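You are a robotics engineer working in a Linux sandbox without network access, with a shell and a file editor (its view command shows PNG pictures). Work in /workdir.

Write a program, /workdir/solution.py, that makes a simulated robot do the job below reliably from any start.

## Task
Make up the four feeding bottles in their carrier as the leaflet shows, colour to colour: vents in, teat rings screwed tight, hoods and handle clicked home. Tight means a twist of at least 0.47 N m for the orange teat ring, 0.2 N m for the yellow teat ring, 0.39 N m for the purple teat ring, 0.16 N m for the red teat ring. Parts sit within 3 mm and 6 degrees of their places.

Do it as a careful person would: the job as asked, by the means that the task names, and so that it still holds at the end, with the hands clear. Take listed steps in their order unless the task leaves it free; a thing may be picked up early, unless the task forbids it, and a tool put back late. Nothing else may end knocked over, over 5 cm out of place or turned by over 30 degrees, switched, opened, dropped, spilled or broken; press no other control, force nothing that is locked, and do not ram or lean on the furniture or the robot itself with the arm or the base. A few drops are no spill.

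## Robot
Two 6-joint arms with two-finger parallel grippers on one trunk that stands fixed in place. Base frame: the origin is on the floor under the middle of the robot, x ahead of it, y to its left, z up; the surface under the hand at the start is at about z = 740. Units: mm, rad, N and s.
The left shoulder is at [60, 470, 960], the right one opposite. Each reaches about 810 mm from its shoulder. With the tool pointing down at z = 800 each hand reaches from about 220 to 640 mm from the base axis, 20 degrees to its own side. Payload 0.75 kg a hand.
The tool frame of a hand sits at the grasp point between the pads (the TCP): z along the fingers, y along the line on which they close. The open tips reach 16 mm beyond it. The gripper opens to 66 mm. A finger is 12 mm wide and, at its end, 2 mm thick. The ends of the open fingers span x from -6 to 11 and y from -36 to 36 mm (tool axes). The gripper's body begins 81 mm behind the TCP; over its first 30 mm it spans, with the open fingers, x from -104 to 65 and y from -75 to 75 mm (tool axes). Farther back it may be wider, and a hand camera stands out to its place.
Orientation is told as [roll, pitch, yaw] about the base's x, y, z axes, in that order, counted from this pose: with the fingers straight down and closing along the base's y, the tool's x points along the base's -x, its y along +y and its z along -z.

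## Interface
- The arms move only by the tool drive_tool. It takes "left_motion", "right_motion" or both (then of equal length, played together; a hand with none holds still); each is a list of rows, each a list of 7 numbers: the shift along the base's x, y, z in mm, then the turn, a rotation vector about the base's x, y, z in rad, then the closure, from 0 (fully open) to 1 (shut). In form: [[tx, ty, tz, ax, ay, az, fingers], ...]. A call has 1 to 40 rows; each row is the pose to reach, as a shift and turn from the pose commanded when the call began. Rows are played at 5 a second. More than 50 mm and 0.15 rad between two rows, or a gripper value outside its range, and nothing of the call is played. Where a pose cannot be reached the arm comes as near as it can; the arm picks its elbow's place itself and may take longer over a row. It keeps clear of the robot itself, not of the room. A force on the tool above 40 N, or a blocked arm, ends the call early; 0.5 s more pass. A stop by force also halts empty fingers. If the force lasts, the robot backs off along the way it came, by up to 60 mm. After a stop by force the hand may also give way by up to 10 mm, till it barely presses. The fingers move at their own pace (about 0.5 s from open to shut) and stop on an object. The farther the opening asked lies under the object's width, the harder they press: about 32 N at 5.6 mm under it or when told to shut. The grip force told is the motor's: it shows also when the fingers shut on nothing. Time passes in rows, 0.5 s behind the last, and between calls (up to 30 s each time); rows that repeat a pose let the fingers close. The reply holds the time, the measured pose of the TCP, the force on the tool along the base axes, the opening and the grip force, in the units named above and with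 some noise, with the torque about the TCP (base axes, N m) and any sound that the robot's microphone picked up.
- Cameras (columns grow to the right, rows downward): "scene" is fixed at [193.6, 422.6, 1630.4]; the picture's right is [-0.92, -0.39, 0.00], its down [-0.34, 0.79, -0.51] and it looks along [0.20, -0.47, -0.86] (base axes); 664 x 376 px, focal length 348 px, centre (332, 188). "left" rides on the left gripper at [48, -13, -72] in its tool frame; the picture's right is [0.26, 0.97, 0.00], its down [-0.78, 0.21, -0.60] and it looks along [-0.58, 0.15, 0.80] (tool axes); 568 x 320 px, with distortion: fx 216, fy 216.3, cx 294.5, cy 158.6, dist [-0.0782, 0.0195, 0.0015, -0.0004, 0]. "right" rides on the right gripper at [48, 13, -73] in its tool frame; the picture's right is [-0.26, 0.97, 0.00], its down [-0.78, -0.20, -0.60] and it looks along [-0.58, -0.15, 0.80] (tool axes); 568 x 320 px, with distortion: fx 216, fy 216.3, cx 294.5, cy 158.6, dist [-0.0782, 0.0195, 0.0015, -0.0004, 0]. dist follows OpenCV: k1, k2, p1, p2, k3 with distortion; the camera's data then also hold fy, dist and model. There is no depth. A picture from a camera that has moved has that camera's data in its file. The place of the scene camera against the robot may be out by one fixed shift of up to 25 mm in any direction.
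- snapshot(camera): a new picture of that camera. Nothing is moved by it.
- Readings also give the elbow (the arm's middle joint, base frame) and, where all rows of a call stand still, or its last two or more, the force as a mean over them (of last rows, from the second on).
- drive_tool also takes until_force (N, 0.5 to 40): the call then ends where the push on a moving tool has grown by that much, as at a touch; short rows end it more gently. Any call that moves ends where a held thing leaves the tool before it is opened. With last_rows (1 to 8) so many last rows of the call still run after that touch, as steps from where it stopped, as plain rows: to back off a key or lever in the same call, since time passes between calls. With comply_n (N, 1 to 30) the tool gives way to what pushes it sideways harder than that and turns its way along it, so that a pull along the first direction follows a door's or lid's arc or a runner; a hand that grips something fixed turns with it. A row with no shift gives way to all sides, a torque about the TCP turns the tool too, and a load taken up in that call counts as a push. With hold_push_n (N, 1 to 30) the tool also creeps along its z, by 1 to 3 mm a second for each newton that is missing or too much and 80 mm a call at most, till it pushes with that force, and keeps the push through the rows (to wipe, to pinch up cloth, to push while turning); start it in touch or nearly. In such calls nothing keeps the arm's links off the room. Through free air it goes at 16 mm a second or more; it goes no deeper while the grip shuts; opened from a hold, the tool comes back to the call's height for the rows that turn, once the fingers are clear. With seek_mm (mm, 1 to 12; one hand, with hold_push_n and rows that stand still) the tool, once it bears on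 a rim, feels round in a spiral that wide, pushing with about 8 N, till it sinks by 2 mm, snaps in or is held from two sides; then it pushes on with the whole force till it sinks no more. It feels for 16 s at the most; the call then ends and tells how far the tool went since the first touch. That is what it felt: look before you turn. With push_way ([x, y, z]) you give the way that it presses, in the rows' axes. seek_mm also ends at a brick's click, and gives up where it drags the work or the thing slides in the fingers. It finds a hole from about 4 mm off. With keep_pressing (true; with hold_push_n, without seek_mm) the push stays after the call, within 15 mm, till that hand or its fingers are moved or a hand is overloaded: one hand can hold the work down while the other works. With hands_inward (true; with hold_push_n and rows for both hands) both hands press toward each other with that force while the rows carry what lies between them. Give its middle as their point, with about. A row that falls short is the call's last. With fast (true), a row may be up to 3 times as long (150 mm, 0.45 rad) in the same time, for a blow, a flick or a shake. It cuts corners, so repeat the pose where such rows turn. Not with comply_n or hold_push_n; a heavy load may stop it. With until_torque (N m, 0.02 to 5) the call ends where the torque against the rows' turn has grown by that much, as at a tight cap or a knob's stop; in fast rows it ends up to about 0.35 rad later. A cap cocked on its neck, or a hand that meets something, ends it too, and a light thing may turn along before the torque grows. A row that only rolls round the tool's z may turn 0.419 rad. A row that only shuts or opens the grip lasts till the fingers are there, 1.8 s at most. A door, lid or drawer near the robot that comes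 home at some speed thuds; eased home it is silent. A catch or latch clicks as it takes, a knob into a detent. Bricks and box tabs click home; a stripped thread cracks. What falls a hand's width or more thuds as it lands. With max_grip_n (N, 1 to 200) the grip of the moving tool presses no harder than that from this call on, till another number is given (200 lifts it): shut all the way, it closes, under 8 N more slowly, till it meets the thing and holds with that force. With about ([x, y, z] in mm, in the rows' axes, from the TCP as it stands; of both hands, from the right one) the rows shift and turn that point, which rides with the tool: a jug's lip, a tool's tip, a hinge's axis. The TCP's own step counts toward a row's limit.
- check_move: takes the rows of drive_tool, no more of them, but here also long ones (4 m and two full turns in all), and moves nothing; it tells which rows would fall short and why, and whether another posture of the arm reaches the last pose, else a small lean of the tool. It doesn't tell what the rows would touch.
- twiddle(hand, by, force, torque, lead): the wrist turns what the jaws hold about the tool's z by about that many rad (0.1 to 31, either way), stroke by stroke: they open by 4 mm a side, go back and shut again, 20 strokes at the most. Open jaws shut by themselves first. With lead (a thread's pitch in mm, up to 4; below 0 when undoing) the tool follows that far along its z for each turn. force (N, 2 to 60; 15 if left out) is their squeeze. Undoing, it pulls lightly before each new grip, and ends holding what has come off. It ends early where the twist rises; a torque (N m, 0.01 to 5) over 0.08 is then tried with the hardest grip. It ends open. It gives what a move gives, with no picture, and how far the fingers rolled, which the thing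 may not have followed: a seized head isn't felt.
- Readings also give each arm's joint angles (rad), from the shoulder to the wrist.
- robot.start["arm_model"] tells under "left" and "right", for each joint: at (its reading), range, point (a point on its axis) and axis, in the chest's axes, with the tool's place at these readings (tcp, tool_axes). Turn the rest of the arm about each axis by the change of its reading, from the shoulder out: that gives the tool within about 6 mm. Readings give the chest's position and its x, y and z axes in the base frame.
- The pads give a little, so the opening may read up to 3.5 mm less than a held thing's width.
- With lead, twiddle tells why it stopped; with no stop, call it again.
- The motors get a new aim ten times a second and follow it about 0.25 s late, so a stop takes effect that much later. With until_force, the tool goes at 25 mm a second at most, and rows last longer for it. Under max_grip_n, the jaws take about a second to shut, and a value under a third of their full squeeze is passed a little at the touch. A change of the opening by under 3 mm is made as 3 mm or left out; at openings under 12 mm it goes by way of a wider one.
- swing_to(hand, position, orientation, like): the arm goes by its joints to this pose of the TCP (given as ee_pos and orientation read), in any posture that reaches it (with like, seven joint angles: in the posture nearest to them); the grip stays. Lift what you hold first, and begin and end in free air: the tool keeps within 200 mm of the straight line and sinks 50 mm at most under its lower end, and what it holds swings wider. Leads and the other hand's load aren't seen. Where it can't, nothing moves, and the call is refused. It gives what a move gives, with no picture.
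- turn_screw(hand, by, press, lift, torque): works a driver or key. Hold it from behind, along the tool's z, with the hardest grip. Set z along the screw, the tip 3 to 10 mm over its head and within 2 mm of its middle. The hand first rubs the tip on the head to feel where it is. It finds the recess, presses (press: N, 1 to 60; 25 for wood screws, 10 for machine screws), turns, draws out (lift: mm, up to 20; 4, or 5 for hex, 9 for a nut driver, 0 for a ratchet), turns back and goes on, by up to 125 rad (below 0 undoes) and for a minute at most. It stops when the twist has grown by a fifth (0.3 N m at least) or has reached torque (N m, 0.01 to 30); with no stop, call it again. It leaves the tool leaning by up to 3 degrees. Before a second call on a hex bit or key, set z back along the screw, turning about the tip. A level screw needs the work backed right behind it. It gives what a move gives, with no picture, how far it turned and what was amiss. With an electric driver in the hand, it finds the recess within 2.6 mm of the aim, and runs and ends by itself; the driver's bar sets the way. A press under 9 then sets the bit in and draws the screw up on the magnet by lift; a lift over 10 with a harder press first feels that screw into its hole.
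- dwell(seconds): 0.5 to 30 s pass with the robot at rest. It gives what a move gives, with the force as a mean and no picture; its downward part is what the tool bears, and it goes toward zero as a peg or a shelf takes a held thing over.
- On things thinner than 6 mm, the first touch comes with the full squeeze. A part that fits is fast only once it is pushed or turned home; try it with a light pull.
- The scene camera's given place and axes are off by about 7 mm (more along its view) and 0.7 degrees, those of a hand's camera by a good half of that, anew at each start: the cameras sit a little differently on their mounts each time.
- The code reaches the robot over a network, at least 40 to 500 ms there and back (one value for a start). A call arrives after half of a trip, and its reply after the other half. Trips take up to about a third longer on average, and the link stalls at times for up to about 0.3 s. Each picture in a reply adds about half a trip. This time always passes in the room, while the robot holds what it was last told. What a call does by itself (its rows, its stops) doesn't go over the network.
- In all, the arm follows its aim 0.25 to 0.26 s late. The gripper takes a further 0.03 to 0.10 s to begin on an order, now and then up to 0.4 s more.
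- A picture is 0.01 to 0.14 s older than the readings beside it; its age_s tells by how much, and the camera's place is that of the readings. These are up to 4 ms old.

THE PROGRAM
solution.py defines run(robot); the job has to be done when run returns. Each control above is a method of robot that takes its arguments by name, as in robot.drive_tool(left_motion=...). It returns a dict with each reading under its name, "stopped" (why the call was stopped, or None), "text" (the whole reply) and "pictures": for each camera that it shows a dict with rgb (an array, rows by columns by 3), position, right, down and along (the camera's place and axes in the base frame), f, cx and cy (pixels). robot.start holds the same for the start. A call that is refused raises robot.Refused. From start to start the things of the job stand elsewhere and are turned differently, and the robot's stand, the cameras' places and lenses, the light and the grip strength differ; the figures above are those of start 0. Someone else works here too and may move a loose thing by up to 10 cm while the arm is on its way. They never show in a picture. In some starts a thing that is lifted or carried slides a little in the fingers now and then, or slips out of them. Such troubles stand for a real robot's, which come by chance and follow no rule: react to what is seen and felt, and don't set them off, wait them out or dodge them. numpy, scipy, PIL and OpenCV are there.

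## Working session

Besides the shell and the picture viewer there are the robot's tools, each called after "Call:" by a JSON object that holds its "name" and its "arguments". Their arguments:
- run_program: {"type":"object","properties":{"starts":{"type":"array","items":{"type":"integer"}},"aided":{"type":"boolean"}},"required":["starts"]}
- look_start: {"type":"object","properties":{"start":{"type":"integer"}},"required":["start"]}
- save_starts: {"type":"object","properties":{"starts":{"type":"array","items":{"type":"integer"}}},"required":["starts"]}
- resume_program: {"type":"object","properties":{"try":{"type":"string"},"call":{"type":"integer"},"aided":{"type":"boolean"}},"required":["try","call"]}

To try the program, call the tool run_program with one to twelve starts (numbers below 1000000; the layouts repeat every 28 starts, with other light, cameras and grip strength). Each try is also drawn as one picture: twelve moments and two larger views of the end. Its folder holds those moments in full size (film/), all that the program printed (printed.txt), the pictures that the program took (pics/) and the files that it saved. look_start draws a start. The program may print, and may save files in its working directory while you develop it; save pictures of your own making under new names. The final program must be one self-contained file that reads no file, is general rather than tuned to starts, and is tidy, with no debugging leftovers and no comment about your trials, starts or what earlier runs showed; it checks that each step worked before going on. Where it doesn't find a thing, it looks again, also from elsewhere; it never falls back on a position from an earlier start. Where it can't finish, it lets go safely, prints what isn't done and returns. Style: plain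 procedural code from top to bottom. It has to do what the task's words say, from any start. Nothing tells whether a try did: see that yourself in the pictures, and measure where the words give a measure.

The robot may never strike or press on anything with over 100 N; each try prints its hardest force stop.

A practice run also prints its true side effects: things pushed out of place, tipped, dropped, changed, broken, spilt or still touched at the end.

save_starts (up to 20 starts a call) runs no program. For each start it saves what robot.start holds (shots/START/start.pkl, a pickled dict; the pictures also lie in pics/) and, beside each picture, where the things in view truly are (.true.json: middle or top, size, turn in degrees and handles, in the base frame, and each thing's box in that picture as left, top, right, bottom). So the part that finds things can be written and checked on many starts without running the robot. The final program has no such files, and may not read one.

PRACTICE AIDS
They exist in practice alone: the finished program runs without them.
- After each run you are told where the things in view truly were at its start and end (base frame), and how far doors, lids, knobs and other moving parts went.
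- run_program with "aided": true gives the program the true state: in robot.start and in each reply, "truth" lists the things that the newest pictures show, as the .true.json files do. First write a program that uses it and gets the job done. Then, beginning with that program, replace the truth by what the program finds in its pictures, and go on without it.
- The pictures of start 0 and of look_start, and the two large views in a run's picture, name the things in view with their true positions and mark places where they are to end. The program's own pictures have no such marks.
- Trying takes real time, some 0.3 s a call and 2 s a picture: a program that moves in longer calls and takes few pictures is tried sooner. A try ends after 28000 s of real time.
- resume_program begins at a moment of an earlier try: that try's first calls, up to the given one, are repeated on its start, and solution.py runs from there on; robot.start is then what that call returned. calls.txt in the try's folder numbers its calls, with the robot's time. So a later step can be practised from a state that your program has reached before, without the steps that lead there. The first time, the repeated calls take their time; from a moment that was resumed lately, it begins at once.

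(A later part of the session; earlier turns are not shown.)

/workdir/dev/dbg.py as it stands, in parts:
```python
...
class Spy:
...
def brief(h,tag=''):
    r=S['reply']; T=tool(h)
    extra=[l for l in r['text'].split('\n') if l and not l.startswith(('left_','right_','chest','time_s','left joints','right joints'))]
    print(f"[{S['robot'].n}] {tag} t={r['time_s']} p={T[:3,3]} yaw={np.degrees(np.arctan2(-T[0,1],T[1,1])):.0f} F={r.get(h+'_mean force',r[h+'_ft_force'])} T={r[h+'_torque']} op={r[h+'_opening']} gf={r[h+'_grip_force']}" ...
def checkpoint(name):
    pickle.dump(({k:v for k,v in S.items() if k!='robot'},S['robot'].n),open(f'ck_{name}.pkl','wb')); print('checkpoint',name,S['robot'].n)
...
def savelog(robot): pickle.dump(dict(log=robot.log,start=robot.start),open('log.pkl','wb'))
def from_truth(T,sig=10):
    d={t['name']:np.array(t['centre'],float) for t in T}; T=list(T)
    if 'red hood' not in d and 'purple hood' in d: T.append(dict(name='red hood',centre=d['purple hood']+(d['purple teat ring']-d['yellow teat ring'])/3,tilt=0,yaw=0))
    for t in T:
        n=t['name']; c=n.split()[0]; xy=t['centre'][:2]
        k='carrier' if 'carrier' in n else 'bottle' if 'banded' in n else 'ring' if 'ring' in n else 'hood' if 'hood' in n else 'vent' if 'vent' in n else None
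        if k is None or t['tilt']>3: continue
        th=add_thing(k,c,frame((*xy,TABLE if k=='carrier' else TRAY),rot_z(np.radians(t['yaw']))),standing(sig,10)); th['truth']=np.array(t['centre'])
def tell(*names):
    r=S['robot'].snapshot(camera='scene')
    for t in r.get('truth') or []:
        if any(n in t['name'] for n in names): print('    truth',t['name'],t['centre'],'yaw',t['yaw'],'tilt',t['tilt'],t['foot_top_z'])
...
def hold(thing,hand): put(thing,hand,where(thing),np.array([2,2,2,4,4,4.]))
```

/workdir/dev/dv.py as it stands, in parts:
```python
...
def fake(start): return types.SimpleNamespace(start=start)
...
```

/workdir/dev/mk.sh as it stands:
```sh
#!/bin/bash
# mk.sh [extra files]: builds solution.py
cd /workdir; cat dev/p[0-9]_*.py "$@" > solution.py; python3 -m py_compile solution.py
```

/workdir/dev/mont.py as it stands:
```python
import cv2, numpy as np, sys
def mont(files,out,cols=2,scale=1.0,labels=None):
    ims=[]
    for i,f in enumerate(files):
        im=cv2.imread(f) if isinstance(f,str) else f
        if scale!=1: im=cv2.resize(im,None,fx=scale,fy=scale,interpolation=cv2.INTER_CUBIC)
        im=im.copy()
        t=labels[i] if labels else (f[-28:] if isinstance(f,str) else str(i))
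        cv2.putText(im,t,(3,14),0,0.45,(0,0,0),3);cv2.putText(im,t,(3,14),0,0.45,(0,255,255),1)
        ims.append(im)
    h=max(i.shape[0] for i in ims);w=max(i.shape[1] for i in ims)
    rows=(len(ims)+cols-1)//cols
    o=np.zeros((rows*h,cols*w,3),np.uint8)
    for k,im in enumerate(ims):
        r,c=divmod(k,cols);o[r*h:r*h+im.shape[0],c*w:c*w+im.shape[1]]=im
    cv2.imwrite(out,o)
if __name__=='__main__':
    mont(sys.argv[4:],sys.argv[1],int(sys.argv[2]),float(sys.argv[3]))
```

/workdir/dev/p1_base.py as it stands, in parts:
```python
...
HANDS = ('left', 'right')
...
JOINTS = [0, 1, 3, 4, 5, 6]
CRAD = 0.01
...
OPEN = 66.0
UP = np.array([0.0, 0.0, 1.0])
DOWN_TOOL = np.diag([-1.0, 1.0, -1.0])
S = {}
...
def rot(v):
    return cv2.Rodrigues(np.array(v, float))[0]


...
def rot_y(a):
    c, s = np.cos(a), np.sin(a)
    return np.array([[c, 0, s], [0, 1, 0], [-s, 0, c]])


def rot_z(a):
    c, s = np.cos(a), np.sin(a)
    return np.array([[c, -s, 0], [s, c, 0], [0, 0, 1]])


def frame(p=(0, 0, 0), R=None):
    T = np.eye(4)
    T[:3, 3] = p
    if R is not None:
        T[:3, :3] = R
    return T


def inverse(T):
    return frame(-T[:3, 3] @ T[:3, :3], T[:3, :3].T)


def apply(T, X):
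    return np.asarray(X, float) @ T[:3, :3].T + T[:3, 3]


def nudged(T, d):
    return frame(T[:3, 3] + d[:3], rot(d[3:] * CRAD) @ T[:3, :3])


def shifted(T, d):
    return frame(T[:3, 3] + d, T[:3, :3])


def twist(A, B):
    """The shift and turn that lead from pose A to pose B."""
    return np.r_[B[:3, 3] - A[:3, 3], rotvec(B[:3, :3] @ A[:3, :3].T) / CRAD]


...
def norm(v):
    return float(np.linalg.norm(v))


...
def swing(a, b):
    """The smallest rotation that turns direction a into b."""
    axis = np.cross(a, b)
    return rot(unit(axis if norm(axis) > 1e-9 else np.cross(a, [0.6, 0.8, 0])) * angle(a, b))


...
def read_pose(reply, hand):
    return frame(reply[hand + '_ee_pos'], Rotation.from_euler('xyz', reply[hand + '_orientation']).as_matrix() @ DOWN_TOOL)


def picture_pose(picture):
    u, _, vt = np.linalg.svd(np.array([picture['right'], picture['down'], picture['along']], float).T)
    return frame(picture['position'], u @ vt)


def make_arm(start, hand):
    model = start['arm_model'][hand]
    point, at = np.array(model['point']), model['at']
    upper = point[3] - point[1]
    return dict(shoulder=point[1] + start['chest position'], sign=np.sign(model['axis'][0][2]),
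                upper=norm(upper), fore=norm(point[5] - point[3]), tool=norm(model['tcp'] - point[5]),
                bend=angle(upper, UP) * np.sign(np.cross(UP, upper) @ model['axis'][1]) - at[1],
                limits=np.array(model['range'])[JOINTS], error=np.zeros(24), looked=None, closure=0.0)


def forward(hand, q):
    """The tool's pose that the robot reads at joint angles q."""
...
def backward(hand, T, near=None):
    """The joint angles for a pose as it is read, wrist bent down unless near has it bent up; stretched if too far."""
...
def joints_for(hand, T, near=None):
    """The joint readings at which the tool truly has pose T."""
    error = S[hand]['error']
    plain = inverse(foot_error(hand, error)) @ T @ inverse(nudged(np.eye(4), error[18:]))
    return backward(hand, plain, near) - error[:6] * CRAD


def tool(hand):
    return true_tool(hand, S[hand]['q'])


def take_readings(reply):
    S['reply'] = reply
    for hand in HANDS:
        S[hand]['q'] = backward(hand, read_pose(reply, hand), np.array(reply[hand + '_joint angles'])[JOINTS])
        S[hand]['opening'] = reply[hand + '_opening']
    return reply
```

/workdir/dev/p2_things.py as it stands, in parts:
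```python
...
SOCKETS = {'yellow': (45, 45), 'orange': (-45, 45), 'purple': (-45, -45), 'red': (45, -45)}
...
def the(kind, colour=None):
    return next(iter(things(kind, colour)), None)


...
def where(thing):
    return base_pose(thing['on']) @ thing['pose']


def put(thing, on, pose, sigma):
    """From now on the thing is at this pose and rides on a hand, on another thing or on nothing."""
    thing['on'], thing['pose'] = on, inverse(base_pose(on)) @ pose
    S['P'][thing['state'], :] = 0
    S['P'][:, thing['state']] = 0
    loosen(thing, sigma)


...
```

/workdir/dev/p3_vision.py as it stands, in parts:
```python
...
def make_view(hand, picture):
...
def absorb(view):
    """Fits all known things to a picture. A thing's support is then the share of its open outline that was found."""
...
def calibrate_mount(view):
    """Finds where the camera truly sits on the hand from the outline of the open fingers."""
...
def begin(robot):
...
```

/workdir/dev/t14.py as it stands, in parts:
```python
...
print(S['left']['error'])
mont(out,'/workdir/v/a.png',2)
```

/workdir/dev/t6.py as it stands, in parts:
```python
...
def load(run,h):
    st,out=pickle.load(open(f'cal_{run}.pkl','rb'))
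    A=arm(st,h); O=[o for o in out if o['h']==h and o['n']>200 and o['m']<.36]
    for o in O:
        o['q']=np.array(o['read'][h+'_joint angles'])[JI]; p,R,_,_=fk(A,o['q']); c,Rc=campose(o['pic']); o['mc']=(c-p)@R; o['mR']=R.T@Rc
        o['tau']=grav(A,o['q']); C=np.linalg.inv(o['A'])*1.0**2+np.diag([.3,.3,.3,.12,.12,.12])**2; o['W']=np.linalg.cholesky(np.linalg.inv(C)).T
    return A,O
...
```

```bash
cd /workdir/dev; cat > t16.py <<'EOF'
from dv import *
from scipy.optimize import least_squares
begin(fake(pickle.load(open('/workdir/shots/25/start.pkl','rb'))))
def jac(h,q): return np.array([twist(forward(h,q),forward(h,q+d))*1e4 for d in np.eye(6)*1e-4]).T*np.array([1e-3]*3+[CRAD]*3)[:,None]
np.set_printoptions(precision=1)
for run in sys.argv[1:]:
  D=pickle.load(open(f'/workdir/runs/{run}/id.pkl','rb'))
  for h in HANDS:
    E=[e for e in D if e['h']==h]
    def cmd(x,q): T=forward(h,q); return backward(h,frame(T[:3,3]+x[:3],T[:3,:3]@rot(x[3:6]/1000)),q)
    def res(x,show=False):
        R=[]
        for p in range(3):
            band=x[6+6*p:12+6*p]/1000
            for e in E[25*p+1:25*p+25]:
                c=cmd(x,e['qs'][-1]); l=c-e['q0']; pred=e['q0']+l-np.clip(l,-band,band); pred+=(c-pred)*x[24]*e['dt']/100
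                R.append((pred-e['q'])*1000)
        return np.array(R).ravel()
    s=least_squares(res,np.r_[0,0,0,0,0,0,[5,10,9,3,3,4]*3,3.],loss='soft_l1'); x=s.x
    print(run,h,'off',x[:6],'bands',x[6:12],x[12:18],x[18:24],'creep',x[24].round(1),'res',res(x).reshape(-1,6).std(0))
    L=np.array([cmd(x,e['qs'][-1])-e['q'] for e in E]); W=np.array([np.r_[e['F'],e['T']] for e in E]); tau=np.array([w@jac(h,e['q']) for w,e in zip(W,E)])
    c=np.linalg.lstsq(np.c_[L,np.ones(len(L))],tau,rcond=None)[0]
    if h=='left': print(c.T.round(0), np.std(tau-np.c_[L,np.ones(len(L))]@c,0).round(2)*10)
EOF
python3 t16.py 008_start25 008_start3
```

```text
008_start25 left off [ 0.1 -0.7  1.6 19.3  5.2 -1.9] bands [ 6.2 10.9  8.   3.8 -7.1  4. ] [ 6.3  9.2 13.8  4.1  3.9  4.7] [ 7.3 11.8 12.4  4.8  0.3  6.1] creep 3.1 res [1.  3.3 4.2 2.2 2.7 2.2]
[[ -32.    5.   -3.   -7.   -3.    2.   -0.]
 [ -12.  -28.  -64.   -6.  -73.    2.   -0.]
 [ -15.   39. -143.   16. -124.   14.   -1.]
 [ -14.    1.    3.  -13.    3.   -6.    0.]
 [  -1.   40.  -71.   14.  -56.    7.   -0.]
 [  -0.    0.   -0.   -9.    0.  -10.    0.]] [1.4 2.4 3.8 0.7 2.  0.3]
008_start25 right off [ -1.8  -1.3   0.9 -20.1   9.8   1.6] bands [8.4 9.4 7.6 4.4 2.6 6.9] [ 5.1 23.6  8.5  3.9  5.2  7.1] [ 7.8 14.1  4.7  4.   3.1  5.7] creep 2.4 res [1.4 4.6 3.6 2.6 3.8 2.5]
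008_start3 left off [-2.2  1.9  1.2 20.9  9.6 -2.7] bands [7.6 9.5 9.5 3.  0.6 4.1] [ 7.  22.1  6.9  0.7  4.5  6.9] [ 8.6 11.9  6.   4.5  1.6  6.4] creep 2.2 res [1.7 4.7 3.4 2.9 3.7 2.5]
[[ -32.    7.   -6.  -14.   -6.   -1.    0.]
 [ -10.  -29.  -61.    0.  -72.    4.    0.]
 [ -28.   32. -141.  -23. -114.    1.    0.]
 [ -14.    1.    4.  -14.    2.   -6.   -0.]
 [ -10.   36.  -69.  -15.  -49.    5.    0.]
 [   0.   -0.   -0.   -7.   -0.   -8.    0.]] [1.5 2.1 3.6 0.7 2.2 0.3]
008_start3 right off [ -1.3  -1.5   1.3 -18.    4.    0.9] bands [7.5 8.9 9.2 3.1 2.  7.9] [ 4.9 24.3  7.1  5.1  1.7  8.6] [ 6.4 15.2  7.8  3.1  0.9  5.1] creep 2.5 res [1.6 4.4 3.2 2.2 2.9 2.9]
```

```bash
cd /workdir/dev; cat > t17.py <<'EOF'
from dv import *
import matplotlib; matplotlib.use('Agg'); import matplotlib.pyplot as plt
D=pickle.load(open(f'/workdir/runs/008_start25/id.pkl','rb'))
fig,ax=plt.subplots(3,6,figsize=(18,9))
E=[e for e in D if e['h']=='left']
for p in range(3):
    G=E[25*p+1:25*p+25]
    for j in range(6):
        for e in G:
            l0=(e['qs'][-1]-e['q0'])[j]*1000; l1=(e['qs'][-1]-e['q'])[j]*1000
            ax[p,j].plot(np.clip(l0,-60,60),l1,'o',color='rgbkcm'[min(len(e['qs']),6)-1])
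        ax[p,j].grid()
plt.tight_layout(); plt.savefig('/workdir/v/a.png',dpi=80)
EOF
python3 t17.py
```

```text
Traceback (most recent call last):
  File "/workdir/dev/t17.py", line 2, in <module>
    import matplotlib; matplotlib.use('Agg'); import matplotlib.pyplot as plt
    ^^^^^^^^^^^^^^^^^
ModuleNotFoundError: No module named 'matplotlib'
```

View /workdir/v/a.png

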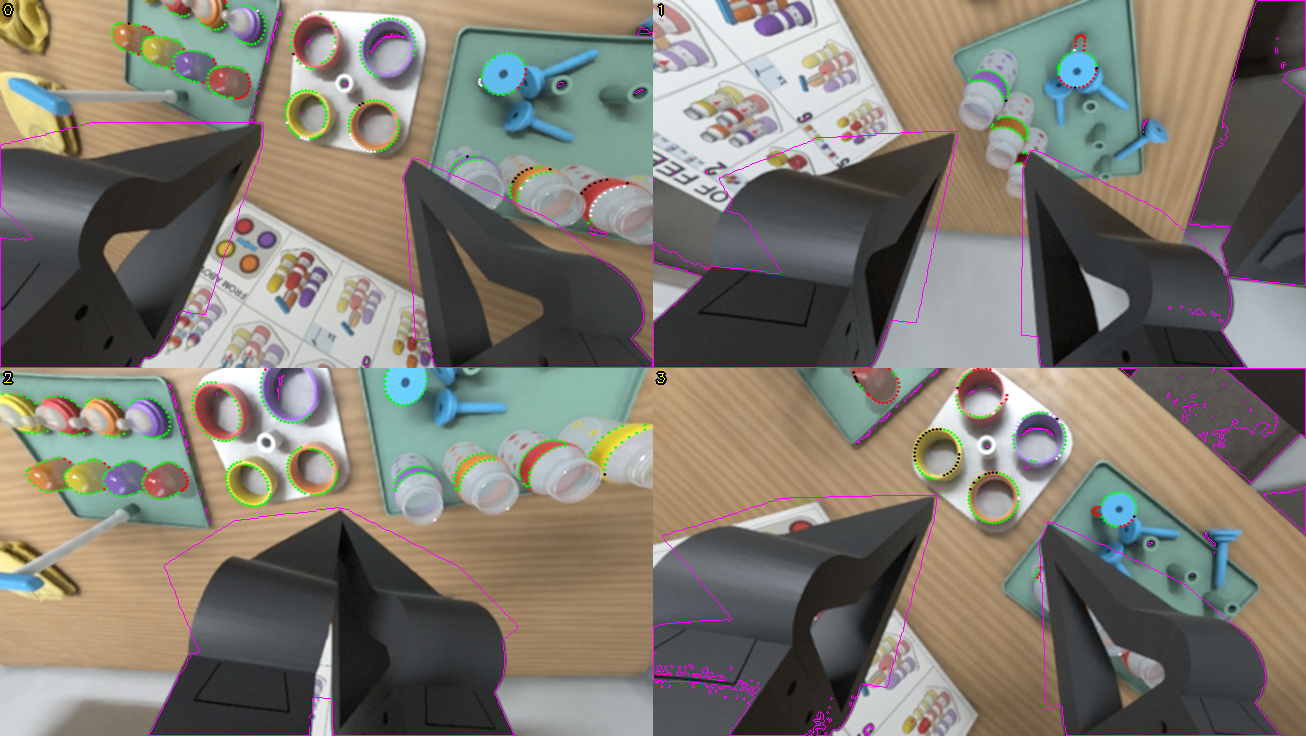

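```bash
cd /workdir/dev; cat > t17.py <<'EOF'
from dv import *
D=pickle.load(open(f'/workdir/runs/008_start25/id.pkl','rb'))
E=[e for e in D if e['h']=='left']; ims=[]
for p in range(3):
    G=E[25*p+1:25*p+25]
    for j in range(6):
        im=np.full((200,220,3),255,np.uint8); L=np.array([[(e['qs'][-1]-e['q0'])[j],(e['qs'][-1]-e['q'])[j]] for e in G])*1000; L-=(L[:,1].max()+L[:,1].min())/2
        for g in range(-50,51,10): cv2.line(im,(110+g*2,0),(110+g*2,200),(220,)*3); cv2.line(im,(0,100+g*5),(220,100+g*5),(220,)*3)
        cv2.line(im,(70,200),(150,0),(0,200,0))
        for k,(a,b) in enumerate(L): cv2.circle(im,(int(110+np.clip(a,-52,52)*2),int(100-b*5)),3,(0,0,255) if k>9 else (255,0,0),-1)
        ims.append(im)
mont(ims,'/workdir/v/a.png',6)
EOF
python3 t17.py
```

```text
(no output)
```

View /workdir/v/a.png

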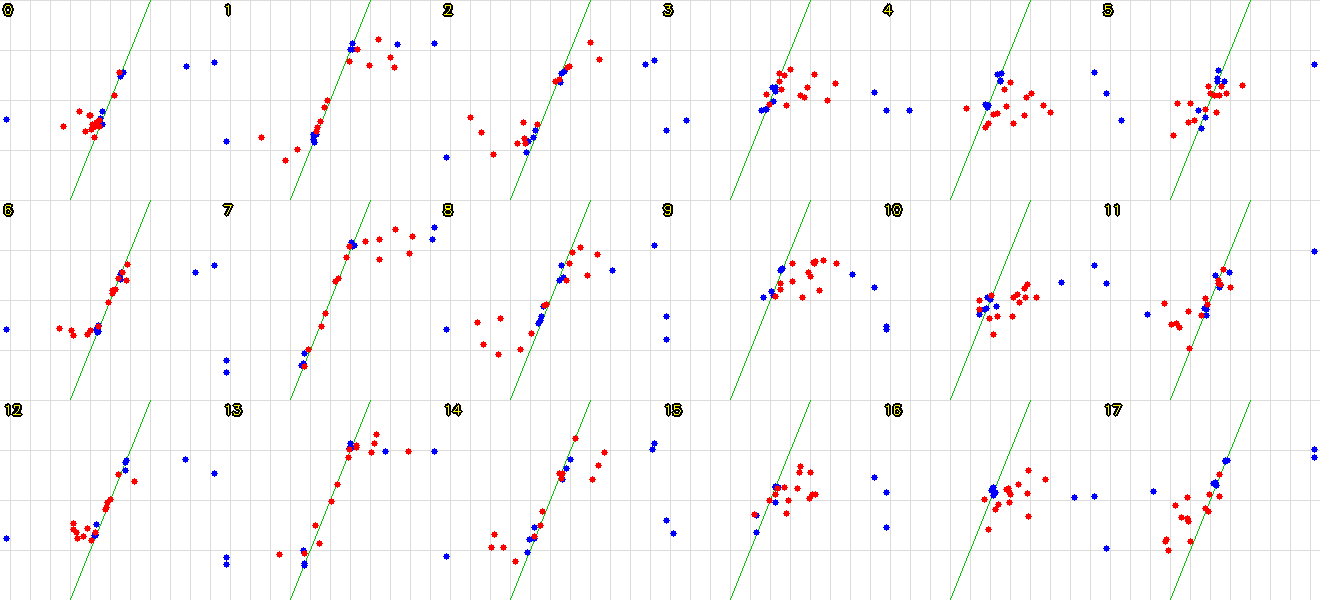

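```bash
cd /workdir/dev; cat > t18.py <<'EOF'
from dv import *
np.set_printoptions(precision=3)
for run in ('006_start26','006_start3'):
  D=pickle.load(open(f'/workdir/runs/{run}/log.pkl','rb')); st=D['start']; begin(fake(st))
  for h in HANDS:
    R=[];M=[];M2=[]
    for e in D['pics']:
        if e['cam']!=h: continue
        r=e['read']; q=np.array(r[h+'_joint angles'])[JOINTS]; T=forward(h,q); R.append(twist(T,read_pose(r,h))); M.append(twist(S[h]['mount'],inverse(T)@picture_pose(e['pic'])));M2.append(twist(S[h]['mount'],inverse(read_pose(r,h))@picture_pose(e['pic'])))
    mad=lambda x:1.48*np.median(np.abs(x-np.median(x,0)),0)
    print(h,'read-fk',np.median(R,0),mad(R)); print('  pic-fk',np.median(M,0),mad(M)); print('  pic-read',np.median(M2,0),mad(M2)); print('   mount',nudged(S[h]['mount'],np.median(M,0))[:3].round(4).tolist())
print(e['pic']['position'],e['pic']['right'],r['chest position'],r['chest axes'],st['chest position'],st['chest axes'],S['left'])
print(st['arm_model']['left'])
D=pickle.load(open(f'/workdir/runs/008_start25/id.pkl','rb'))
for e in D[1:9]: print(e['qr'],e['q'])
EOF
python3 t18.py
```

```text
left read-fk [ 0.318  0.025  0.108  0.007 -0.043  0.085] [0.288 0.34  0.226 0.088 0.081 0.122]
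  pic-fk [-0.047 -0.098 -0.245 -0.056  0.029 -0.113] [0.417 0.351 0.303 0.088 0.136 0.095]
  pic-read [ 0.089  0.067 -0.232 -0.052  0.082 -0.045] [0.418 0.296 0.165 0.088 0.066 0.055]
   mount [[0.2568, -0.7754, -0.5769, 48.5237], [0.9665, 0.2064, 0.1527, -12.5436], [0.0007, -0.5967, 0.8024, -72.4082]]
right read-fk [ 0.438 -0.023 -0.026 -0.004 -0.082 -0.113] [0.151 0.184 0.328 0.095 0.097 0.135]
  pic-fk [-0.48   0.008  0.256  0.048 -0.126  0.147] [0.319 0.213 0.29  0.085 0.076 0.133]
  pic-read [-0.082 -0.097  0.256  0.081 -0.015  0.059] [0.19  0.359 0.21  0.071 0.085 0.073]
   mount [[-0.2572, -0.7748, -0.5775, 48.2934], [0.9664, -0.206, -0.1539, 12.9937], [0.0003, -0.5976, 0.8018, -72.1853]]
left read-fk [ 0.125  0.213  0.099  0.033 -0.041  0.113] [0.198 0.262 0.26  0.095 0.124 0.122]
  pic-fk [-0.273 -0.068 -0.351  0.122  0.017  0.009] [0.489 0.431 0.384 0.193 0.116 0.12 ]
  pic-read [-0.201 -0.023 -0.205  0.086  0.111  0.13 ] [0.385 0.278 0.192 0.115 0.069 0.082]
   mount [[0.257, -0.7744, -0.5781, 48.0682], [0.9664, 0.2067, 0.1527, -12.3325], [0.0012, -0.598, 0.8015, -72.5424]]
right read-fk [ 0.044  0.129  0.126  0.036 -0.077 -0.058] [0.289 0.211 0.306 0.119 0.107 0.11 ]
  pic-fk [ 0.408 -0.13   0.313  0.002  0.064  0.076] [0.431 0.233 0.163 0.127 0.097 0.097]
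  pic-read [ 0.378 -0.296  0.282  0.036  0.114  0.005] [0.358 0.189 0.183 0.104 0.076 0.08 ]
   mount [[-0.2562, -0.7748, -0.578, 48.5048], [0.9666, -0.2059, -0.1524, 13.3509], [-0.0009, -0.5978, 0.8017, -72.0399]]
[ 433.6  241.5 1110.5] [-0.743  0.639 -0.199] [0.0, -0.1, 960.0] [[1.0, 0.0, 0.0], [0.0, 1.0, 0.0], [0.0, 0.0, 1.0]] [0.0, -0.1, 960.0] [[1.0, 0.0004, 0.0], [-0.0004, 1.0, 0.0], [0.0, 0.0, 1.0]] {'shoulder': array([ 60. , 469.9, 960. ]), 'sign': np.float64(-1.0), 'upper': 305.83474295769605, 'fore': 299.984599604713, 'tool': 199.74278460059577, 'bend': np.float64(0.1961027527407629), 'limits': array([[-3.054,  3.054],
       [-1.815,  1.222],
       [ 0.035,  3.107],
       [-3.054,  3.054],
       [-1.833,  2.199],
       [-3.054,  3.054]]), 'error': array([0., 0., 0., 0., 0., 0., 0., 0., 0., 0., 0., 0., 0., 0., 0., 0., 0., 0., 0., 0., 0., 0., 0., 0.]), 'looked': None, 'closure': 0.0, 'mount': array([[  0.257,  -0.774,  -0.578,  48.341],
       [  0.966,   0.206,   0.154, -12.265],
       [  0.   ,  -0.598,   0.801, -72.192],
       [  0.   ,   0.   ,   0.   ,   1.   ]]), 'q': array([1.053, 0.278, 1.162, 0.001, 1.722, 1.049]), 'opening': 66.0}
{'at': [1.05313, 0.27873, 0.0, 1.16064, 0.00105, 1.72299, 1.04894], 'range': [[-3.05433, 3.05433], [-1.81514, 1.22173], [0.0, 0.0], [0.03491, 3.10669], [-3.05433, 3.05433], [-1.8326, 2.19911], [-3.05433, 3.05433]], 'point': [[60.0, 470.0, -48.0], [60.0, 470.0, 0.0], [60.0, 470.0, 0.0], [129.2, 348.5, 272.0], [227.3, 176.2, 298.2], [276.4, 90.1, 311.4], [275.2, 91.9, 206.6]], 'axis': [[0.0, 0.0, -1.0], [0.8689, 0.4949, 0.0], [0.0, 0.0, 0.0], [0.8689, 0.4949, 0.0], [-0.4906, 0.8614, -0.1311], [0.869, 0.4948, -0.001], [0.0111, -0.0175, 0.9998]], 'slides': [False, False, False, False, False, False, False], 'tcp': [274.2, 93.6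, 111.7], 'tool_axes': [[-0.9999, 0.0033, 0.0104], [0.0035, 0.9998, 0.0174], [-0.0103, 0.0175, -0.9998]]}
[ 0.586 -0.07   1.909 -0.019  1.333 -0.047] [ 0.586 -0.069  1.911 -0.018  1.332 -0.046]
[ 0.586 -0.068  1.911 -0.019  1.333 -0.047] [ 0.587 -0.069  1.912 -0.02   1.331 -0.045]
[ 0.588 -0.068  1.911 -0.019  1.332 -0.049] [ 0.588 -0.068  1.912 -0.02   1.331 -0.048]
[ 0.588 -0.068  1.913 -0.019  1.332 -0.049] [ 0.588 -0.068  1.914 -0.02   1.331 -0.047]
[ 0.518 -0.129  1.848  0.056  1.407  0.023] [ 0.517 -0.13   1.849  0.056  1.404  0.023]
[ 0.517 -0.129  1.847  0.056  1.407  0.023] [ 0.518 -0.13   1.848  0.055  1.405  0.026]
[ 0.517 -0.129  1.845  0.056  1.407  0.024] [ 0.518 -0.129  1.846  0.055  1.406  0.026]
[ 0.517 -0.131  1.843  0.056  1.407  0.024] [ 0.517 -0.131  1.845  0.056  1.405  0.025]
```

```bash
cd /workdir; cat > dev/p4_motion.py <<'EOF'


# ---------------------------------------------------------------- moving

# Friction lets each joint stand this far behind its command.
SLACK = np.array([0.0058, 0.0105, 0.008, 0.003, 0.003, 0.0045])


def between(A, B, share):
    return nudged(A, twist(A, B) * share)


def track(hand, waypoints, step=30.0, spin=0.13):
    """Joint readings, one set for each row, that lead the true tool along straight lines through the waypoints."""
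    A, path = tool(hand), [S[hand]['q']]
    for B in waypoints:
        d = twist(A, B)
        n = int(max(1, np.ceil(norm(d[:3]) / step), np.ceil(norm(d[3:]) * CRAD / spin)))
        for k in range(1, n + 1):
            path.append(joints_for(hand, between(A, B, k / n), path[-1]))
        A = B
    return path[1:]


def aims_for(hand, path):
    """The commands that make the joints follow a path: each leads its joint by the slack."""
    q, lag, aims = S[hand]['q'], S[hand]['lag'], []
    for target in path:
        way = np.where(np.abs(target - q) > 0.0012, np.sign(target - q), 0)
        lag = np.where(way != 0, way * np.maximum(0.85 * SLACK, way * lag), lag)
        q = np.where(way != 0, target, q)
        aims.append(q + lag)
    return aims


def drive(hand, aims, **options):
    arm = S[hand]
    command = forward(hand, arm['q'] + arm['lag'])
    rows = [[*map(float, twist(command, forward(hand, q)) * np.repeat([1, CRAD], 3)), arm['closure']] for q in aims]
    reply = take_readings(S['robot'].drive_tool(**{hand + '_motion': rows}, **options))
    arm['lag'] = np.zeros(6) if reply['stopped'] else aims[-1] - arm['q']
    return reply


def move(hand, *waypoints, step=30.0, spin=0.13, **options):
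    path = track(hand, waypoints, step, spin)
    for k in range(0, len(path), 39):
        part = path[k:k + 39]
        reply = drive(hand, aims_for(hand, part + part[-1:]), **options)
        if reply['stopped']:
            break
        S[hand]['lag'] = np.clip(S[hand]['lag'], -1.3 * SLACK, 1.3 * SLACK)
    return reply


def settle(hand, T, within=0.8, tries=4):
    for _ in range(tries):
        d = twist(tool(hand), T)
        if norm(d[:3]) < within and norm(d[3:]) < within:
            break
        move(hand, T)
        print('     settle', d, '->', twist(tool(hand), T))


def set_grip(hand, opening, **options):
    S[hand]['closure'] = float(np.clip(1 - opening / OPEN, 0, 1))
    return drive(hand, [S[hand]['q'] + S[hand]['lag']], **options)


def look(hand):
    return absorb(make_view(hand, S['robot'].snapshot(camera=hand)['pictures'][hand]))


def grasp_pose(point, azimuth, tilt, flip=False):
    """The fingers close level; they point down and, by tilt, toward the azimuth. The camera is behind unless flipped."""
    R = rot_z(azimuth) @ rot_y(-tilt) @ DOWN_TOOL @ rot_z(np.pi * flip)
    return frame(point - 3.0 * R[:, 0], R)
EOF
sed -i "s/looked=None, closure=0.0)/looked=None, closure=0.0, lag=np.zeros(6))/" dev/p1_base.py
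cat > dev/x3.py <<'EOF'
def run(robot):
    robot=Spy(robot); begin(robot)
    try:
        for h in HANDS: calibrate_mount(make_view(h,robot.start['pictures'][h]))
        from_truth(robot.start['truth'],.6)
        L,R='left','right'
        move(L,grasp_pose(np.array([400,250,1000.]),-.5,0)); look(L)
        move(R,grasp_pose(np.array([380,-150,1000.]),.5,0)); look(R)
        move(R,grasp_pose(np.array([380,-250,920.]),0,0)); look(R)
        b=the('bottle','purple'); p=where(b)[:3,3]; az=-1.5
        move(L,grasp_pose(p+UP*140,az,0)); look(L); print(where(b)[:3,3],b['support'])
        G=grasp_pose(where(b)[:3,3]+UP*75,az,0)
        settle(L,shifted(G,UP*60)); move(L,G,step=15); print(twist(tool(L),G)); settle(L,G); brief(L,'at band')
        set_grip(L,0); brief(L,'shut'); hold(b,L); look(L); print(b['pose'])
        move(L,shifted(tool(L),UP*70)); look(L); brief(L,'up'); print(b['pose'],b['support'])
        s=apply(where(the('carrier')),(*SOCKETS['purple'],0))
        B=where(b); want=frame(s+UP*50,rot_z(.7)@swing(B[:3,2],UP)@B[:3,:3])
        T=want@inverse(b['pose']); move(L,shifted(T,UP*20),T); look(L)
        s=apply(where(the('carrier')),(*SOCKETS['purple'],0));B=where(b); want=frame(s+UP*45,swing(B[:3,2],UP)@B[:3,:3]); T=want@inverse(b['pose']); settle(L,T); brief(L,'over'); look(L); tell('purple banded','carrier'); print(where(b)[:3,3],s)
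        checkpoint('over')
        for k in (20,35,42,50,60):
            move(L,shifted(T,-UP*k),step=8); brief(L,'down %.1f'%where(b)[2,3])
        tell('purple banded','carrier'); checkpoint('down')
        T=tool(L); move(L,shifted(T,UP*.5))
        for k in range(2):
            move(L,frame(T[:3,3],rot_z(-.2*(k+1))@T[:3,:3]),spin=.1); brief(L,'turn')
        tell('purple banded','carrier')
        set_grip(L,66); brief(L); put(b,the('carrier'),frame(s+UP*4.5),np.ones(6)*.5)
        move(L,shifted(tool(L),UP*80)); tell('purple banded','carrier'); checkpoint('bottle')
        v=the('vent'); p=where(v)[:3,3]; az=-.6
        move(L,grasp_pose(p+UP*150,az,0)); look(L)
        G=grasp_pose(where(v)[:3,3]+UP*85,az,0)
        settle(L,shifted(G,UP*25)); move(L,G,step=10); settle(L,G); brief(L,'at vent')
        set_grip(L,0); brief(L,'shut'); hold(v,L)
        move(L,shifted(tool(L),UP*130),step=20); look(L); brief(L,'up'); print(v['pose'],v['support'])
        B=where(v); want=frame(where(b)[:3,3]+UP*120,swing(B[:3,2],UP)@B[:3,:3]); T=want@inverse(v['pose']); move(L,T); settle(L,T); look(L)
        move(L,shifted(T,-UP*70),step=15); brief(L,'in')
        for k in range(3):
            move(L,shifted(T,-UP*(78+5*k)),step=3); brief(L,'down %.1f'%where(v)[2,3])
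        set_grip(L,66); brief(L); put(v,b,where(b)@frame((0,0,40)),np.ones(6))
        move(L,shifted(tool(L),UP*60)); look(L); tell('purple banded','vent'); checkpoint('vent')
        move(L,grasp_pose(np.array([330,200,950.]),-1.2,.6)); look(L)
        r=the('ring','purple'); az=0
        move(R,grasp_pose(where(r)[:3,3]+UP*80,az,0)); look(R)
        G=grasp_pose(where(r)[:3,3]+UP*19,az,0); settle(R,shifted(G,UP*50)); move(R,G,step=10); settle(R,G); brief(R,'at ring')
        set_grip(R,0); brief(R,'shut'); hold(r,R); move(R,shifted(tool(R),UP*150)); look(R); print(r['pose'],r['support'])
        B=where(r); want=frame(where(b)[:3,3]+UP*140,rot_z(1.2)@swing(B[:3,2],UP)@B[:3,:3]); T=want@inverse(r['pose']); move(R,T); look(R); look(L)
        want[:3,3]=where(b)[:3,3]+UP*122;  T=want@inverse(r['pose']); settle(R,T); look(R); look(L); brief(R,'over'); print(where(r)[:3,3],where(b)[:3,3]); tell('purple')
        checkpoint('ring')
    finally: savelog(robot)
EOF
dev/mk.sh dev/dbg.py dev/x3.py
```

```text
(no output)
```

Call:
{"name": "run_program", "arguments": {"starts": [25], "aided": true}}

```text
start 25: the program ran to its end; ended at 112 s after 89 calls; force stops 0; side effects: feed ring purple is still touched; picture: runs/009_start25/film.png
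truly, at the start (base frame, mm): bottle carrier middle [428.0, -18.0, 758.0], turned -82.0 degrees; orange banded bottle middle [481.0, 211.0, 800.0], turned -97.0 degrees; vent tube middle [413.0, 363.0, 755.0], turned 44.0 degrees; yellow banded bottle middle [498.0, 342.0, 800.0], turned -97.0 degrees; vent tube middle [404.0, 318.0, 755.0], turned -90.0 degrees; purple banded bottle middle [473.0, 146.0, 800.0], turned -97.0 degrees; vent tube middle [337.0, 211.0, 755.0], turned 165.0 degrees; red banded bottle middle [489.0, 277.0, 800.0], turned -97.0 degrees; vent tube middle [368.0, 159.0, 781.0], turned 83.0 degrees; orange teat ring middle [345.0, -269.0, 772.0], turned 90.0 degrees; orange hood middle [428.0, -401.0, 768.0], turned 90.0 degrees; yellow teat ring middle [344.0, -401.0, 772.0], turned 90.0 degrees; yellow hood middle [428.0, -335.0, 768.0], turned 90.0 degrees; purple teat ring middle [345.0, -203.0, 772.0], turned 90.0 degrees; purple hood middle [429.0, -269.0, 768.0], turned 90.0 degrees; red teat ring middle [344.0, -335.0, 772.0], turned 90.0 degrees
truly, at the end (base frame, mm): bottle carrier middle [430.0, -20.0, 758.0], turned -82.0 degrees; orange banded bottle middle [481.0, 211.0, 800.0], turned -97.0 degrees; vent tube middle [413.0, 363.0, 755.0], turned 44.0 degrees; yellow banded bottle middle [498.0, 342.0, 800.0], turned -97.0 degrees; vent tube middle [404.0, 318.0, 755.0], turned -90.0 degrees; purple banded bottle middle [379.0, 18.0, 802.0], turned -76.0 degrees; vent tube middle [337.0, 211.0, 755.0], turned 165.0 degrees; red banded bottle middle [489.0, 276.0, 800.0], turned -97.0 degrees; vent tube middle [379.0, 19.0, 825.0], turned 87.0 degrees; orange teat ring middle [345.0, -269.0, 772.0], turned 90.0 degrees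; orange hood middle [428.0, -401.0, 768.0], turned 90.0 degrees; yellow teat ring middle [344.0, -401.0, 772.0], turned 90.0 degrees; yellow hood middle [428.0, -335.0, 768.0], turned 90.0 degrees; purple teat ring middle [379.0, 18.0, 895.0], turned 158.0 degrees; purple hood middle [429.0, -269.0, 768.0], turned 90.0 degrees; red teat ring middle [344.0, -335.0, 772.0], turned 90.0 degrees
-0.   0.1 -0.2  0.1  0.  -0.4]
[57] in t=72.1 p=[380.5  21.8 885.1] yaw=-34 F=[0.7, -2.6, 1.4] T=[0.04, 0.05, 0.09] op=32.3 gf=32.4 
[58] down 788.3 t=73.9 p=[381.1  19.4 876.4] yaw=-34 F=[-1.5, 4.4, 4.3] T=[0.0, 0.02, -0.05] op=32.3 gf=32.4 
[59] down 787.8 t=75.4 p=[383.   18.4 875.9] yaw=-34 F=[1.1, 0.2, 13.1] T=[0.03, -0.09, 0.0] op=32.3 gf=32.8 
[60] down 787.7 t=77.4 p=[383.5  18.1 875.9] yaw=-34 F=[2.5, 0.4, 21.7] T=[0.39, -0.09, 0.02] op=32.3 gf=32.6 
[61]  t=78.5 p=[383.7  19.  873.7] yaw=-34 F=[0.49, 2.25, 20.42] T=[0.54, -0.29, 0.03] op=65.9 gf=0.0 
    truth vent tube [404.0, 318.0, 755.0] yaw -90.0 tilt 79 [724.0, 787.0]
    truth purple banded bottle [379.0, 18.0, 802.0] yaw -76.0 tilt 0 [746.0, 858.0]
    truth vent tube [337.0, 211.0, 755.0] yaw 165.0 tilt 80 [724.0, 786.0]
    truth vent tube [378.0, 18.0, 825.0] yaw 87.0 tilt 0 [788.0, 862.0]
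checkpoint vent 64
     settle [ 1.7  3.4 -8.6  1.1 -0.6 -0.3] -> [ 0.5  0.6  0.8  0.5 -0.2  0. ]
     settle [ 0.5  0.6  0.8  0.5 -0.2  0. ] -> [ 0.5 -0.3  1.3 -0.2 -0.1  0. ]
     settle [ 0.5 -0.3  1.3 -0.2 -0.1  0. ] -> [ 0.6 -0.1  1.2  0.  -0.1 -0.1]
     settle [ 0.6 -0.1  1.2  0.  -0.1 -0.1] -> [ 0.2 -0.4 -0.2 -0.2  0.2 -0.3]
     settle [ 4.4  3.4  1.1  0.9 -1.3 -0. ] -> [ 1.6  1.3  2.3  0.2 -0.4 -0. ]
     settle [ 1.6  1.3  2.3  0.2 -0.4 -0. ] -> [-0.1  0.7  0.8  0.6 -0.2  0.3]
     settle [-0.1  0.7  0.8  0.6 -0.2  0.3] -> [ 1.5  1.3  2.3  0.3 -0.4  0.2]
     settle [ 1.5  1.3  2.3  0.3 -0.4  0.2] -> [-0.1  0.4 -0.1  0.3 -0.  -0.2]
[77] at ring t=98.0 p=[ 348.1 -203.5  763.1] yaw=0 F=[1.1, 2.0, -3.4] T=[-0.03, 0.02, -0.03] op=65.9 gf=0.0 
[78] shut t=99.6 p=[ 349.5 -203.3  763.8] yaw=1 F=[1.55, 1.4, -0.65] T=[-0.04, 0.06, 0.01] op=47.5 gf=32.9 
[[-0.   1.  -0.1  4.5]
 [ 1.   0.  -0.   0.6]
 [-0.  -0.1 -1.  19.3]
 [ 0.   0.   0.   1. ]] 0.8518518518518519
     settle [ -0.5  -3.3 -13.9   1.7  -4.2  -0.2] -> [ 0.7  1.  13.7  1.5 -2.1  0. ]
     settle [ 0.7  1.  13.7  1.5 -2.1  0. ] -> [ 0.  -0.1  1.6  0.3  0.2 -0.7]
     settle [ 0.  -0.1  1.6  0.3  0.2 -0.7] -> [-0.4 -0.   0.6  0.1  0.5  0.2]
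[88] over t=110.4 p=[380.5  21.7 886.9] yaw=69 F=[5.4, 6.5, -1.5] T=[0.04, -0.07, 0.07] op=47.5 gf=32.6 
[379.2  19.3 867. ] [378.   18.8 745.3]
    truth purple banded bottle [379.0, 18.0, 802.0] yaw -76.0 tilt 0 [746.0, 858.0]
    truth purple teat ring [379.0, 18.0, 895.0] yaw 158.0 tilt 5 [864.0, 926.0]
    truth purple hood [429.0, -269.0, 768.0] yaw 90.0 tilt 0 [744.0, 792.0]
checkpoint ring 89
```

```bash
cd /workdir; head -c 5200 runs/009_start25/printed.txt
```

```text
[472.8 145.7 744. ] 0.8048780487804879
     settle [ 2.  -2.4 -0.9  0.7 -2.7 -0.2] -> [ 1.   0.3  0.7 -0.8 -0.6  1.4]
     settle [ 1.   0.3  0.7 -0.8 -0.6  1.4] -> [-1.6  2.6  0.7  0.5  0.8  0.9]
     settle [-1.6  2.6  0.7  0.5  0.8  0.9] -> [-0.9  0.1  3.5  0.1  0.  -0.6]
     settle [-0.9  0.1  3.5  0.1  0.  -0.6] -> [ 0.4 -0.8  3.1 -0.4 -0.7 -0.6]
[-0.7  0.1 -1.4  0.4  0.1 -0.3]
     settle [-0.7  0.1 -1.4  0.4  0.1 -0.3] -> [ 0.5 -0.6  0.1 -0.1  0.2  0.2]
[14] at band t=19.2 p=[472.6 143.2 818.9] yaw=-86 F=[1.8, -0.4, 1.3] T=[0.0, 0.1, 0.1] op=65.9 gf=0.0 
[15] shut t=20.8 p=[472.3 142.9 818.5] yaw=-86 F=[1.28, -0.63, 3.9] T=[0.11, -0.01, 0.07] op=50.0 gf=33.1 
[[-1.  -0.2 -0.   3.4]
 [-0.2  1.  -0.   0.9]
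 [ 0.  -0.  -1.  74.5]
 [ 0.   0.   0.   1. ]]
[18] up t=23.0 p=[471.4 144.4 883.3] yaw=-86 F=[-0.6, 0.4, -3.6] T=[-0.07, 0.0, -0.05] op=50.0 gf=32.7 
[[-1.  -0.2 -0.   3.6]
 [-0.2  1.  -0.   0.4]
 [ 0.  -0.  -1.  74.4]
 [ 0.   0.   0.   1. ]] 0.8928571428571429
     settle [-0.1  3.6 -9.2 -1.9  2.7 -0. ] -> [ 3.1  1.4  3.8 -0.9  0.1 -0.3]
     settle [ 3.1  1.4  3.8 -0.9  0.1 -0.3] -> [ 0.9 -0.6  3.7 -0.5 -0.6 -0. ]
     settle [ 0.9 -0.6  3.7 -0.5 -0.6 -0. ] -> [ 1.3 -1.7  3.1 -1.2 -0.9 -0. ]
     settle [ 1.3 -1.7  3.1 -1.2 -0.9 -0. ] -> [-1.   0.5  2.3 -0.1  0.3  0.1]
[24] over t=31.3 p=[379.9  18.7 857.3] yaw=-47 F=[4.2, -5.8, -1.9] T=[0.07, -0.01, 0.04] op=50.0 gf=32.5 
    truth bottle carrier [428.0, -18.0, 758.0] yaw -82.0 tilt 0 [740.0, 776.0]
    truth purple banded bottle [379.0, 21.0, 838.0] yaw -58.0 tilt 2 [781.0, 895.0]
    truth carrier handle [488.0, -302.0, 841.0] yaw -90.0 tilt 0 [744.0, 938.0]
[378.7  21.2 782.4] [377.7  20.4 739.9]
checkpoint over 26
[27] down 771.9 t=33.9 p=[380.6  18.1 846.6] yaw=-47 F=[0.1, 0.5, 4.6] T=[0.08, 0.07, -0.02] op=50.0 gf=33.1 
[28] down 748.1 t=35.4 p=[377.9  18.8 822.8] yaw=-47 F=[1.0, -1.9, 2.1] T=[0.09, 0.02, 0.04] op=50.0 gf=32.6 
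[29] down 747.0 t=36.6 p=[378.4  17.9 821.7] yaw=-47 F=[-2.0, 1.9, 6.1] T=[0.19, 0.04, 0.06] op=50.0 gf=32.5 
[30] down 746.6 t=37.9 p=[380.5  15.9 821.4] yaw=-47 F=[-0.9, -0.3, 18.0] T=[0.23, 0.1, -0.07] op=50.0 gf=33.3 
[31] down 738.7 t=39.5 p=[382.2  14.1 813.5] yaw=-47 F=[-1.5, 2.1, 23.7] T=[0.17, 0.12, -0.09] op=49.8 gf=33.4 
    truth bottle carrier [430.0, -20.0, 758.0] yaw -82.0 tilt 0 [740.0, 776.0]
    truth purple banded bottle [379.0, 17.0, 802.0] yaw -57.0 tilt 0 [746.0, 858.0]
    truth carrier handle [488.0, -302.0, 841.0] yaw -90.0 tilt 0 [744.0, 938.0]
checkpoint down 32
[34] turn t=42.6 p=[382.7  13.8 810.1] yaw=-58 F=[-4.2, 4.5, 19.6] T=[0.16, 0.05, 0.17] op=49.4 gf=31.3 
[35] turn t=44.2 p=[381.4  14.1 810.1] yaw=-70 F=[-2.5, 0.4, 10.0] T=[-0.06, 0.03, 0.14] op=49.4 gf=30.9 
    truth bottle carrier [430.0, -20.0, 758.0] yaw -82.0 tilt 0 [740.0, 776.0]
    truth purple banded bottle [380.0, 18.0, 802.0] yaw -77.0 tilt 0 [746.0, 858.0]
    truth carrier handle [488.0, -302.0, 841.0] yaw -90.0 tilt 0 [744.0, 938.0]
[37]  t=45.7 p=[379.   17.4 799.8] yaw=-70 F=[-0.35, 0.02, 3.41] T=[-0.04, -0.04, 0.08] op=65.9 gf=0.2 
    truth bottle carrier [430.0, -20.0, 758.0] yaw -82.0 tilt 0 [740.0, 776.0]
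    truth purple banded bottle [380.0, 18.0, 802.0] yaw -77.0 tilt 0 [746.0, 858.0]
    truth carrier handle [488.0, -302.0, 841.0] yaw -90.0 tilt 0 [744.0, 938.0]
checkpoint bottle 39
     settle [  0.1   0.5 -46.   -1.3   1.    0.5] -> [ 0.4  0.6 -2.9 -0.   1.2 -0.3]
     settle [ 0.4  0.6 -2.9 -0.   1.2 -0.3] -> [ 0.5 -0.5  1.2  0.2 -0.3  0.1]
     settle [ 0.5 -0.5  1.2  0.2 -0.3  0.1] -> [ 0.6 -1.1  1.1 -0.4 -0.5 -0.1]
     settle [ 0.6 -1.1  1.1 -0.4 -0.5 -0.1] -> [-0.3  0.8 -0.1  0.4  0.3 -0.1]
     settle [ 0.8 -0.7 -1.7  0.3  0.7 -0.1] -> [ 3.7 -2.2  3.2 -0.9 -1.2  0.2]
     settle [ 3.7 -2.2  3.2 -0.9 -1.2  0.2] -> [ 0.1 -0.5  1.5  0.1 -0.1  0.1]
     settle [ 0.1 -0.5  1.5  0.1 -0.1  0.1] -> [-0.5 -0.2 -0.3  0.  -0.3  0.1]
[49] at vent t=60.2 p=[371.4 157.4 829.2] yaw=-34 F=[0.5, 0.3, -2.5] T=[-0.06, -0.03, -0.06] op=65.9 gf=0.1 
[50] shut t=61.9 p=[371.9 157.  829.9] yaw=-34 F=[0.08, 0.94, -0.63] T=[-0.07, 0.0, -0.05] op=32.5 gf=32.8 
[52] up t=64.2 p=[373.3 156.3 958.9] yaw=-34 F=[-0.4, 0.8, -3.8] T=[0.01, -0.05, 0.03] op=32.3 gf=32.5 
[[ 0.3  0.9  0.   1. ]
 [ 0.9 -0.3 -0.   0. ]
 [ 0.   0.  -1.  87.5]
 [ 0.   0.   0.   1. ]] 0.7
     settle [-1.3  3.7  0.5 -0.4  0.7  0.5] -> [-0.1  2.3  9.6 -0.9 -0.5  0.1]
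     settle [-0.1  2.3  9.6 -0.9 -0.5  0.1] -> [-0.   0.1 -0.2  0.1  0.  -0.4]
[57] in t=72.1 p=[380.5  21.8 885.1] yaw=-34 F=[0.7, -2.6, 1.4] T=[0.04, 0.05, 0.09] op=32.3 gf=32.4 
[58] down 788.3 t=73.9 p=[381.1  19.4 876.4] yaw=-34 F=[-1.5, 4.4, 4.3] T=[0.0, 0.02, -0.05] op=32.3 gf=32.4 
[59] down 787.8 t=75.4 p=[383.   18.4 875.9] yaw=-34 F=[1.1, 0.2, 13.1] T=[0.03, -0.09, 0.0] op=32.3 gf=32.8 
[60] down 787.7 t=77.4 p=[383.5  18.1 875.9] yaw=-34 F=[2.5, 0.4, 21.7] T=[0.39, -0.09, 0.02] op=32.3 gf=32.6 
[61]  t=78.5 p=[383.7  19.  873.7] yaw=-34 F=[0.49, 2.25, 20.42] T=[0.54, -0.29, 0.03] op=65.9 gf=0.0 
    truth vent tube [404.0, 318.0, 755.0] yaw -90.0 tilt 79 [724.0, 787.0]
    truth purple banded bottle [379.0, 18.0, 802.0] yaw -76.0 tilt 0 [746.0, 858.0]
    truth vent tube [33
```

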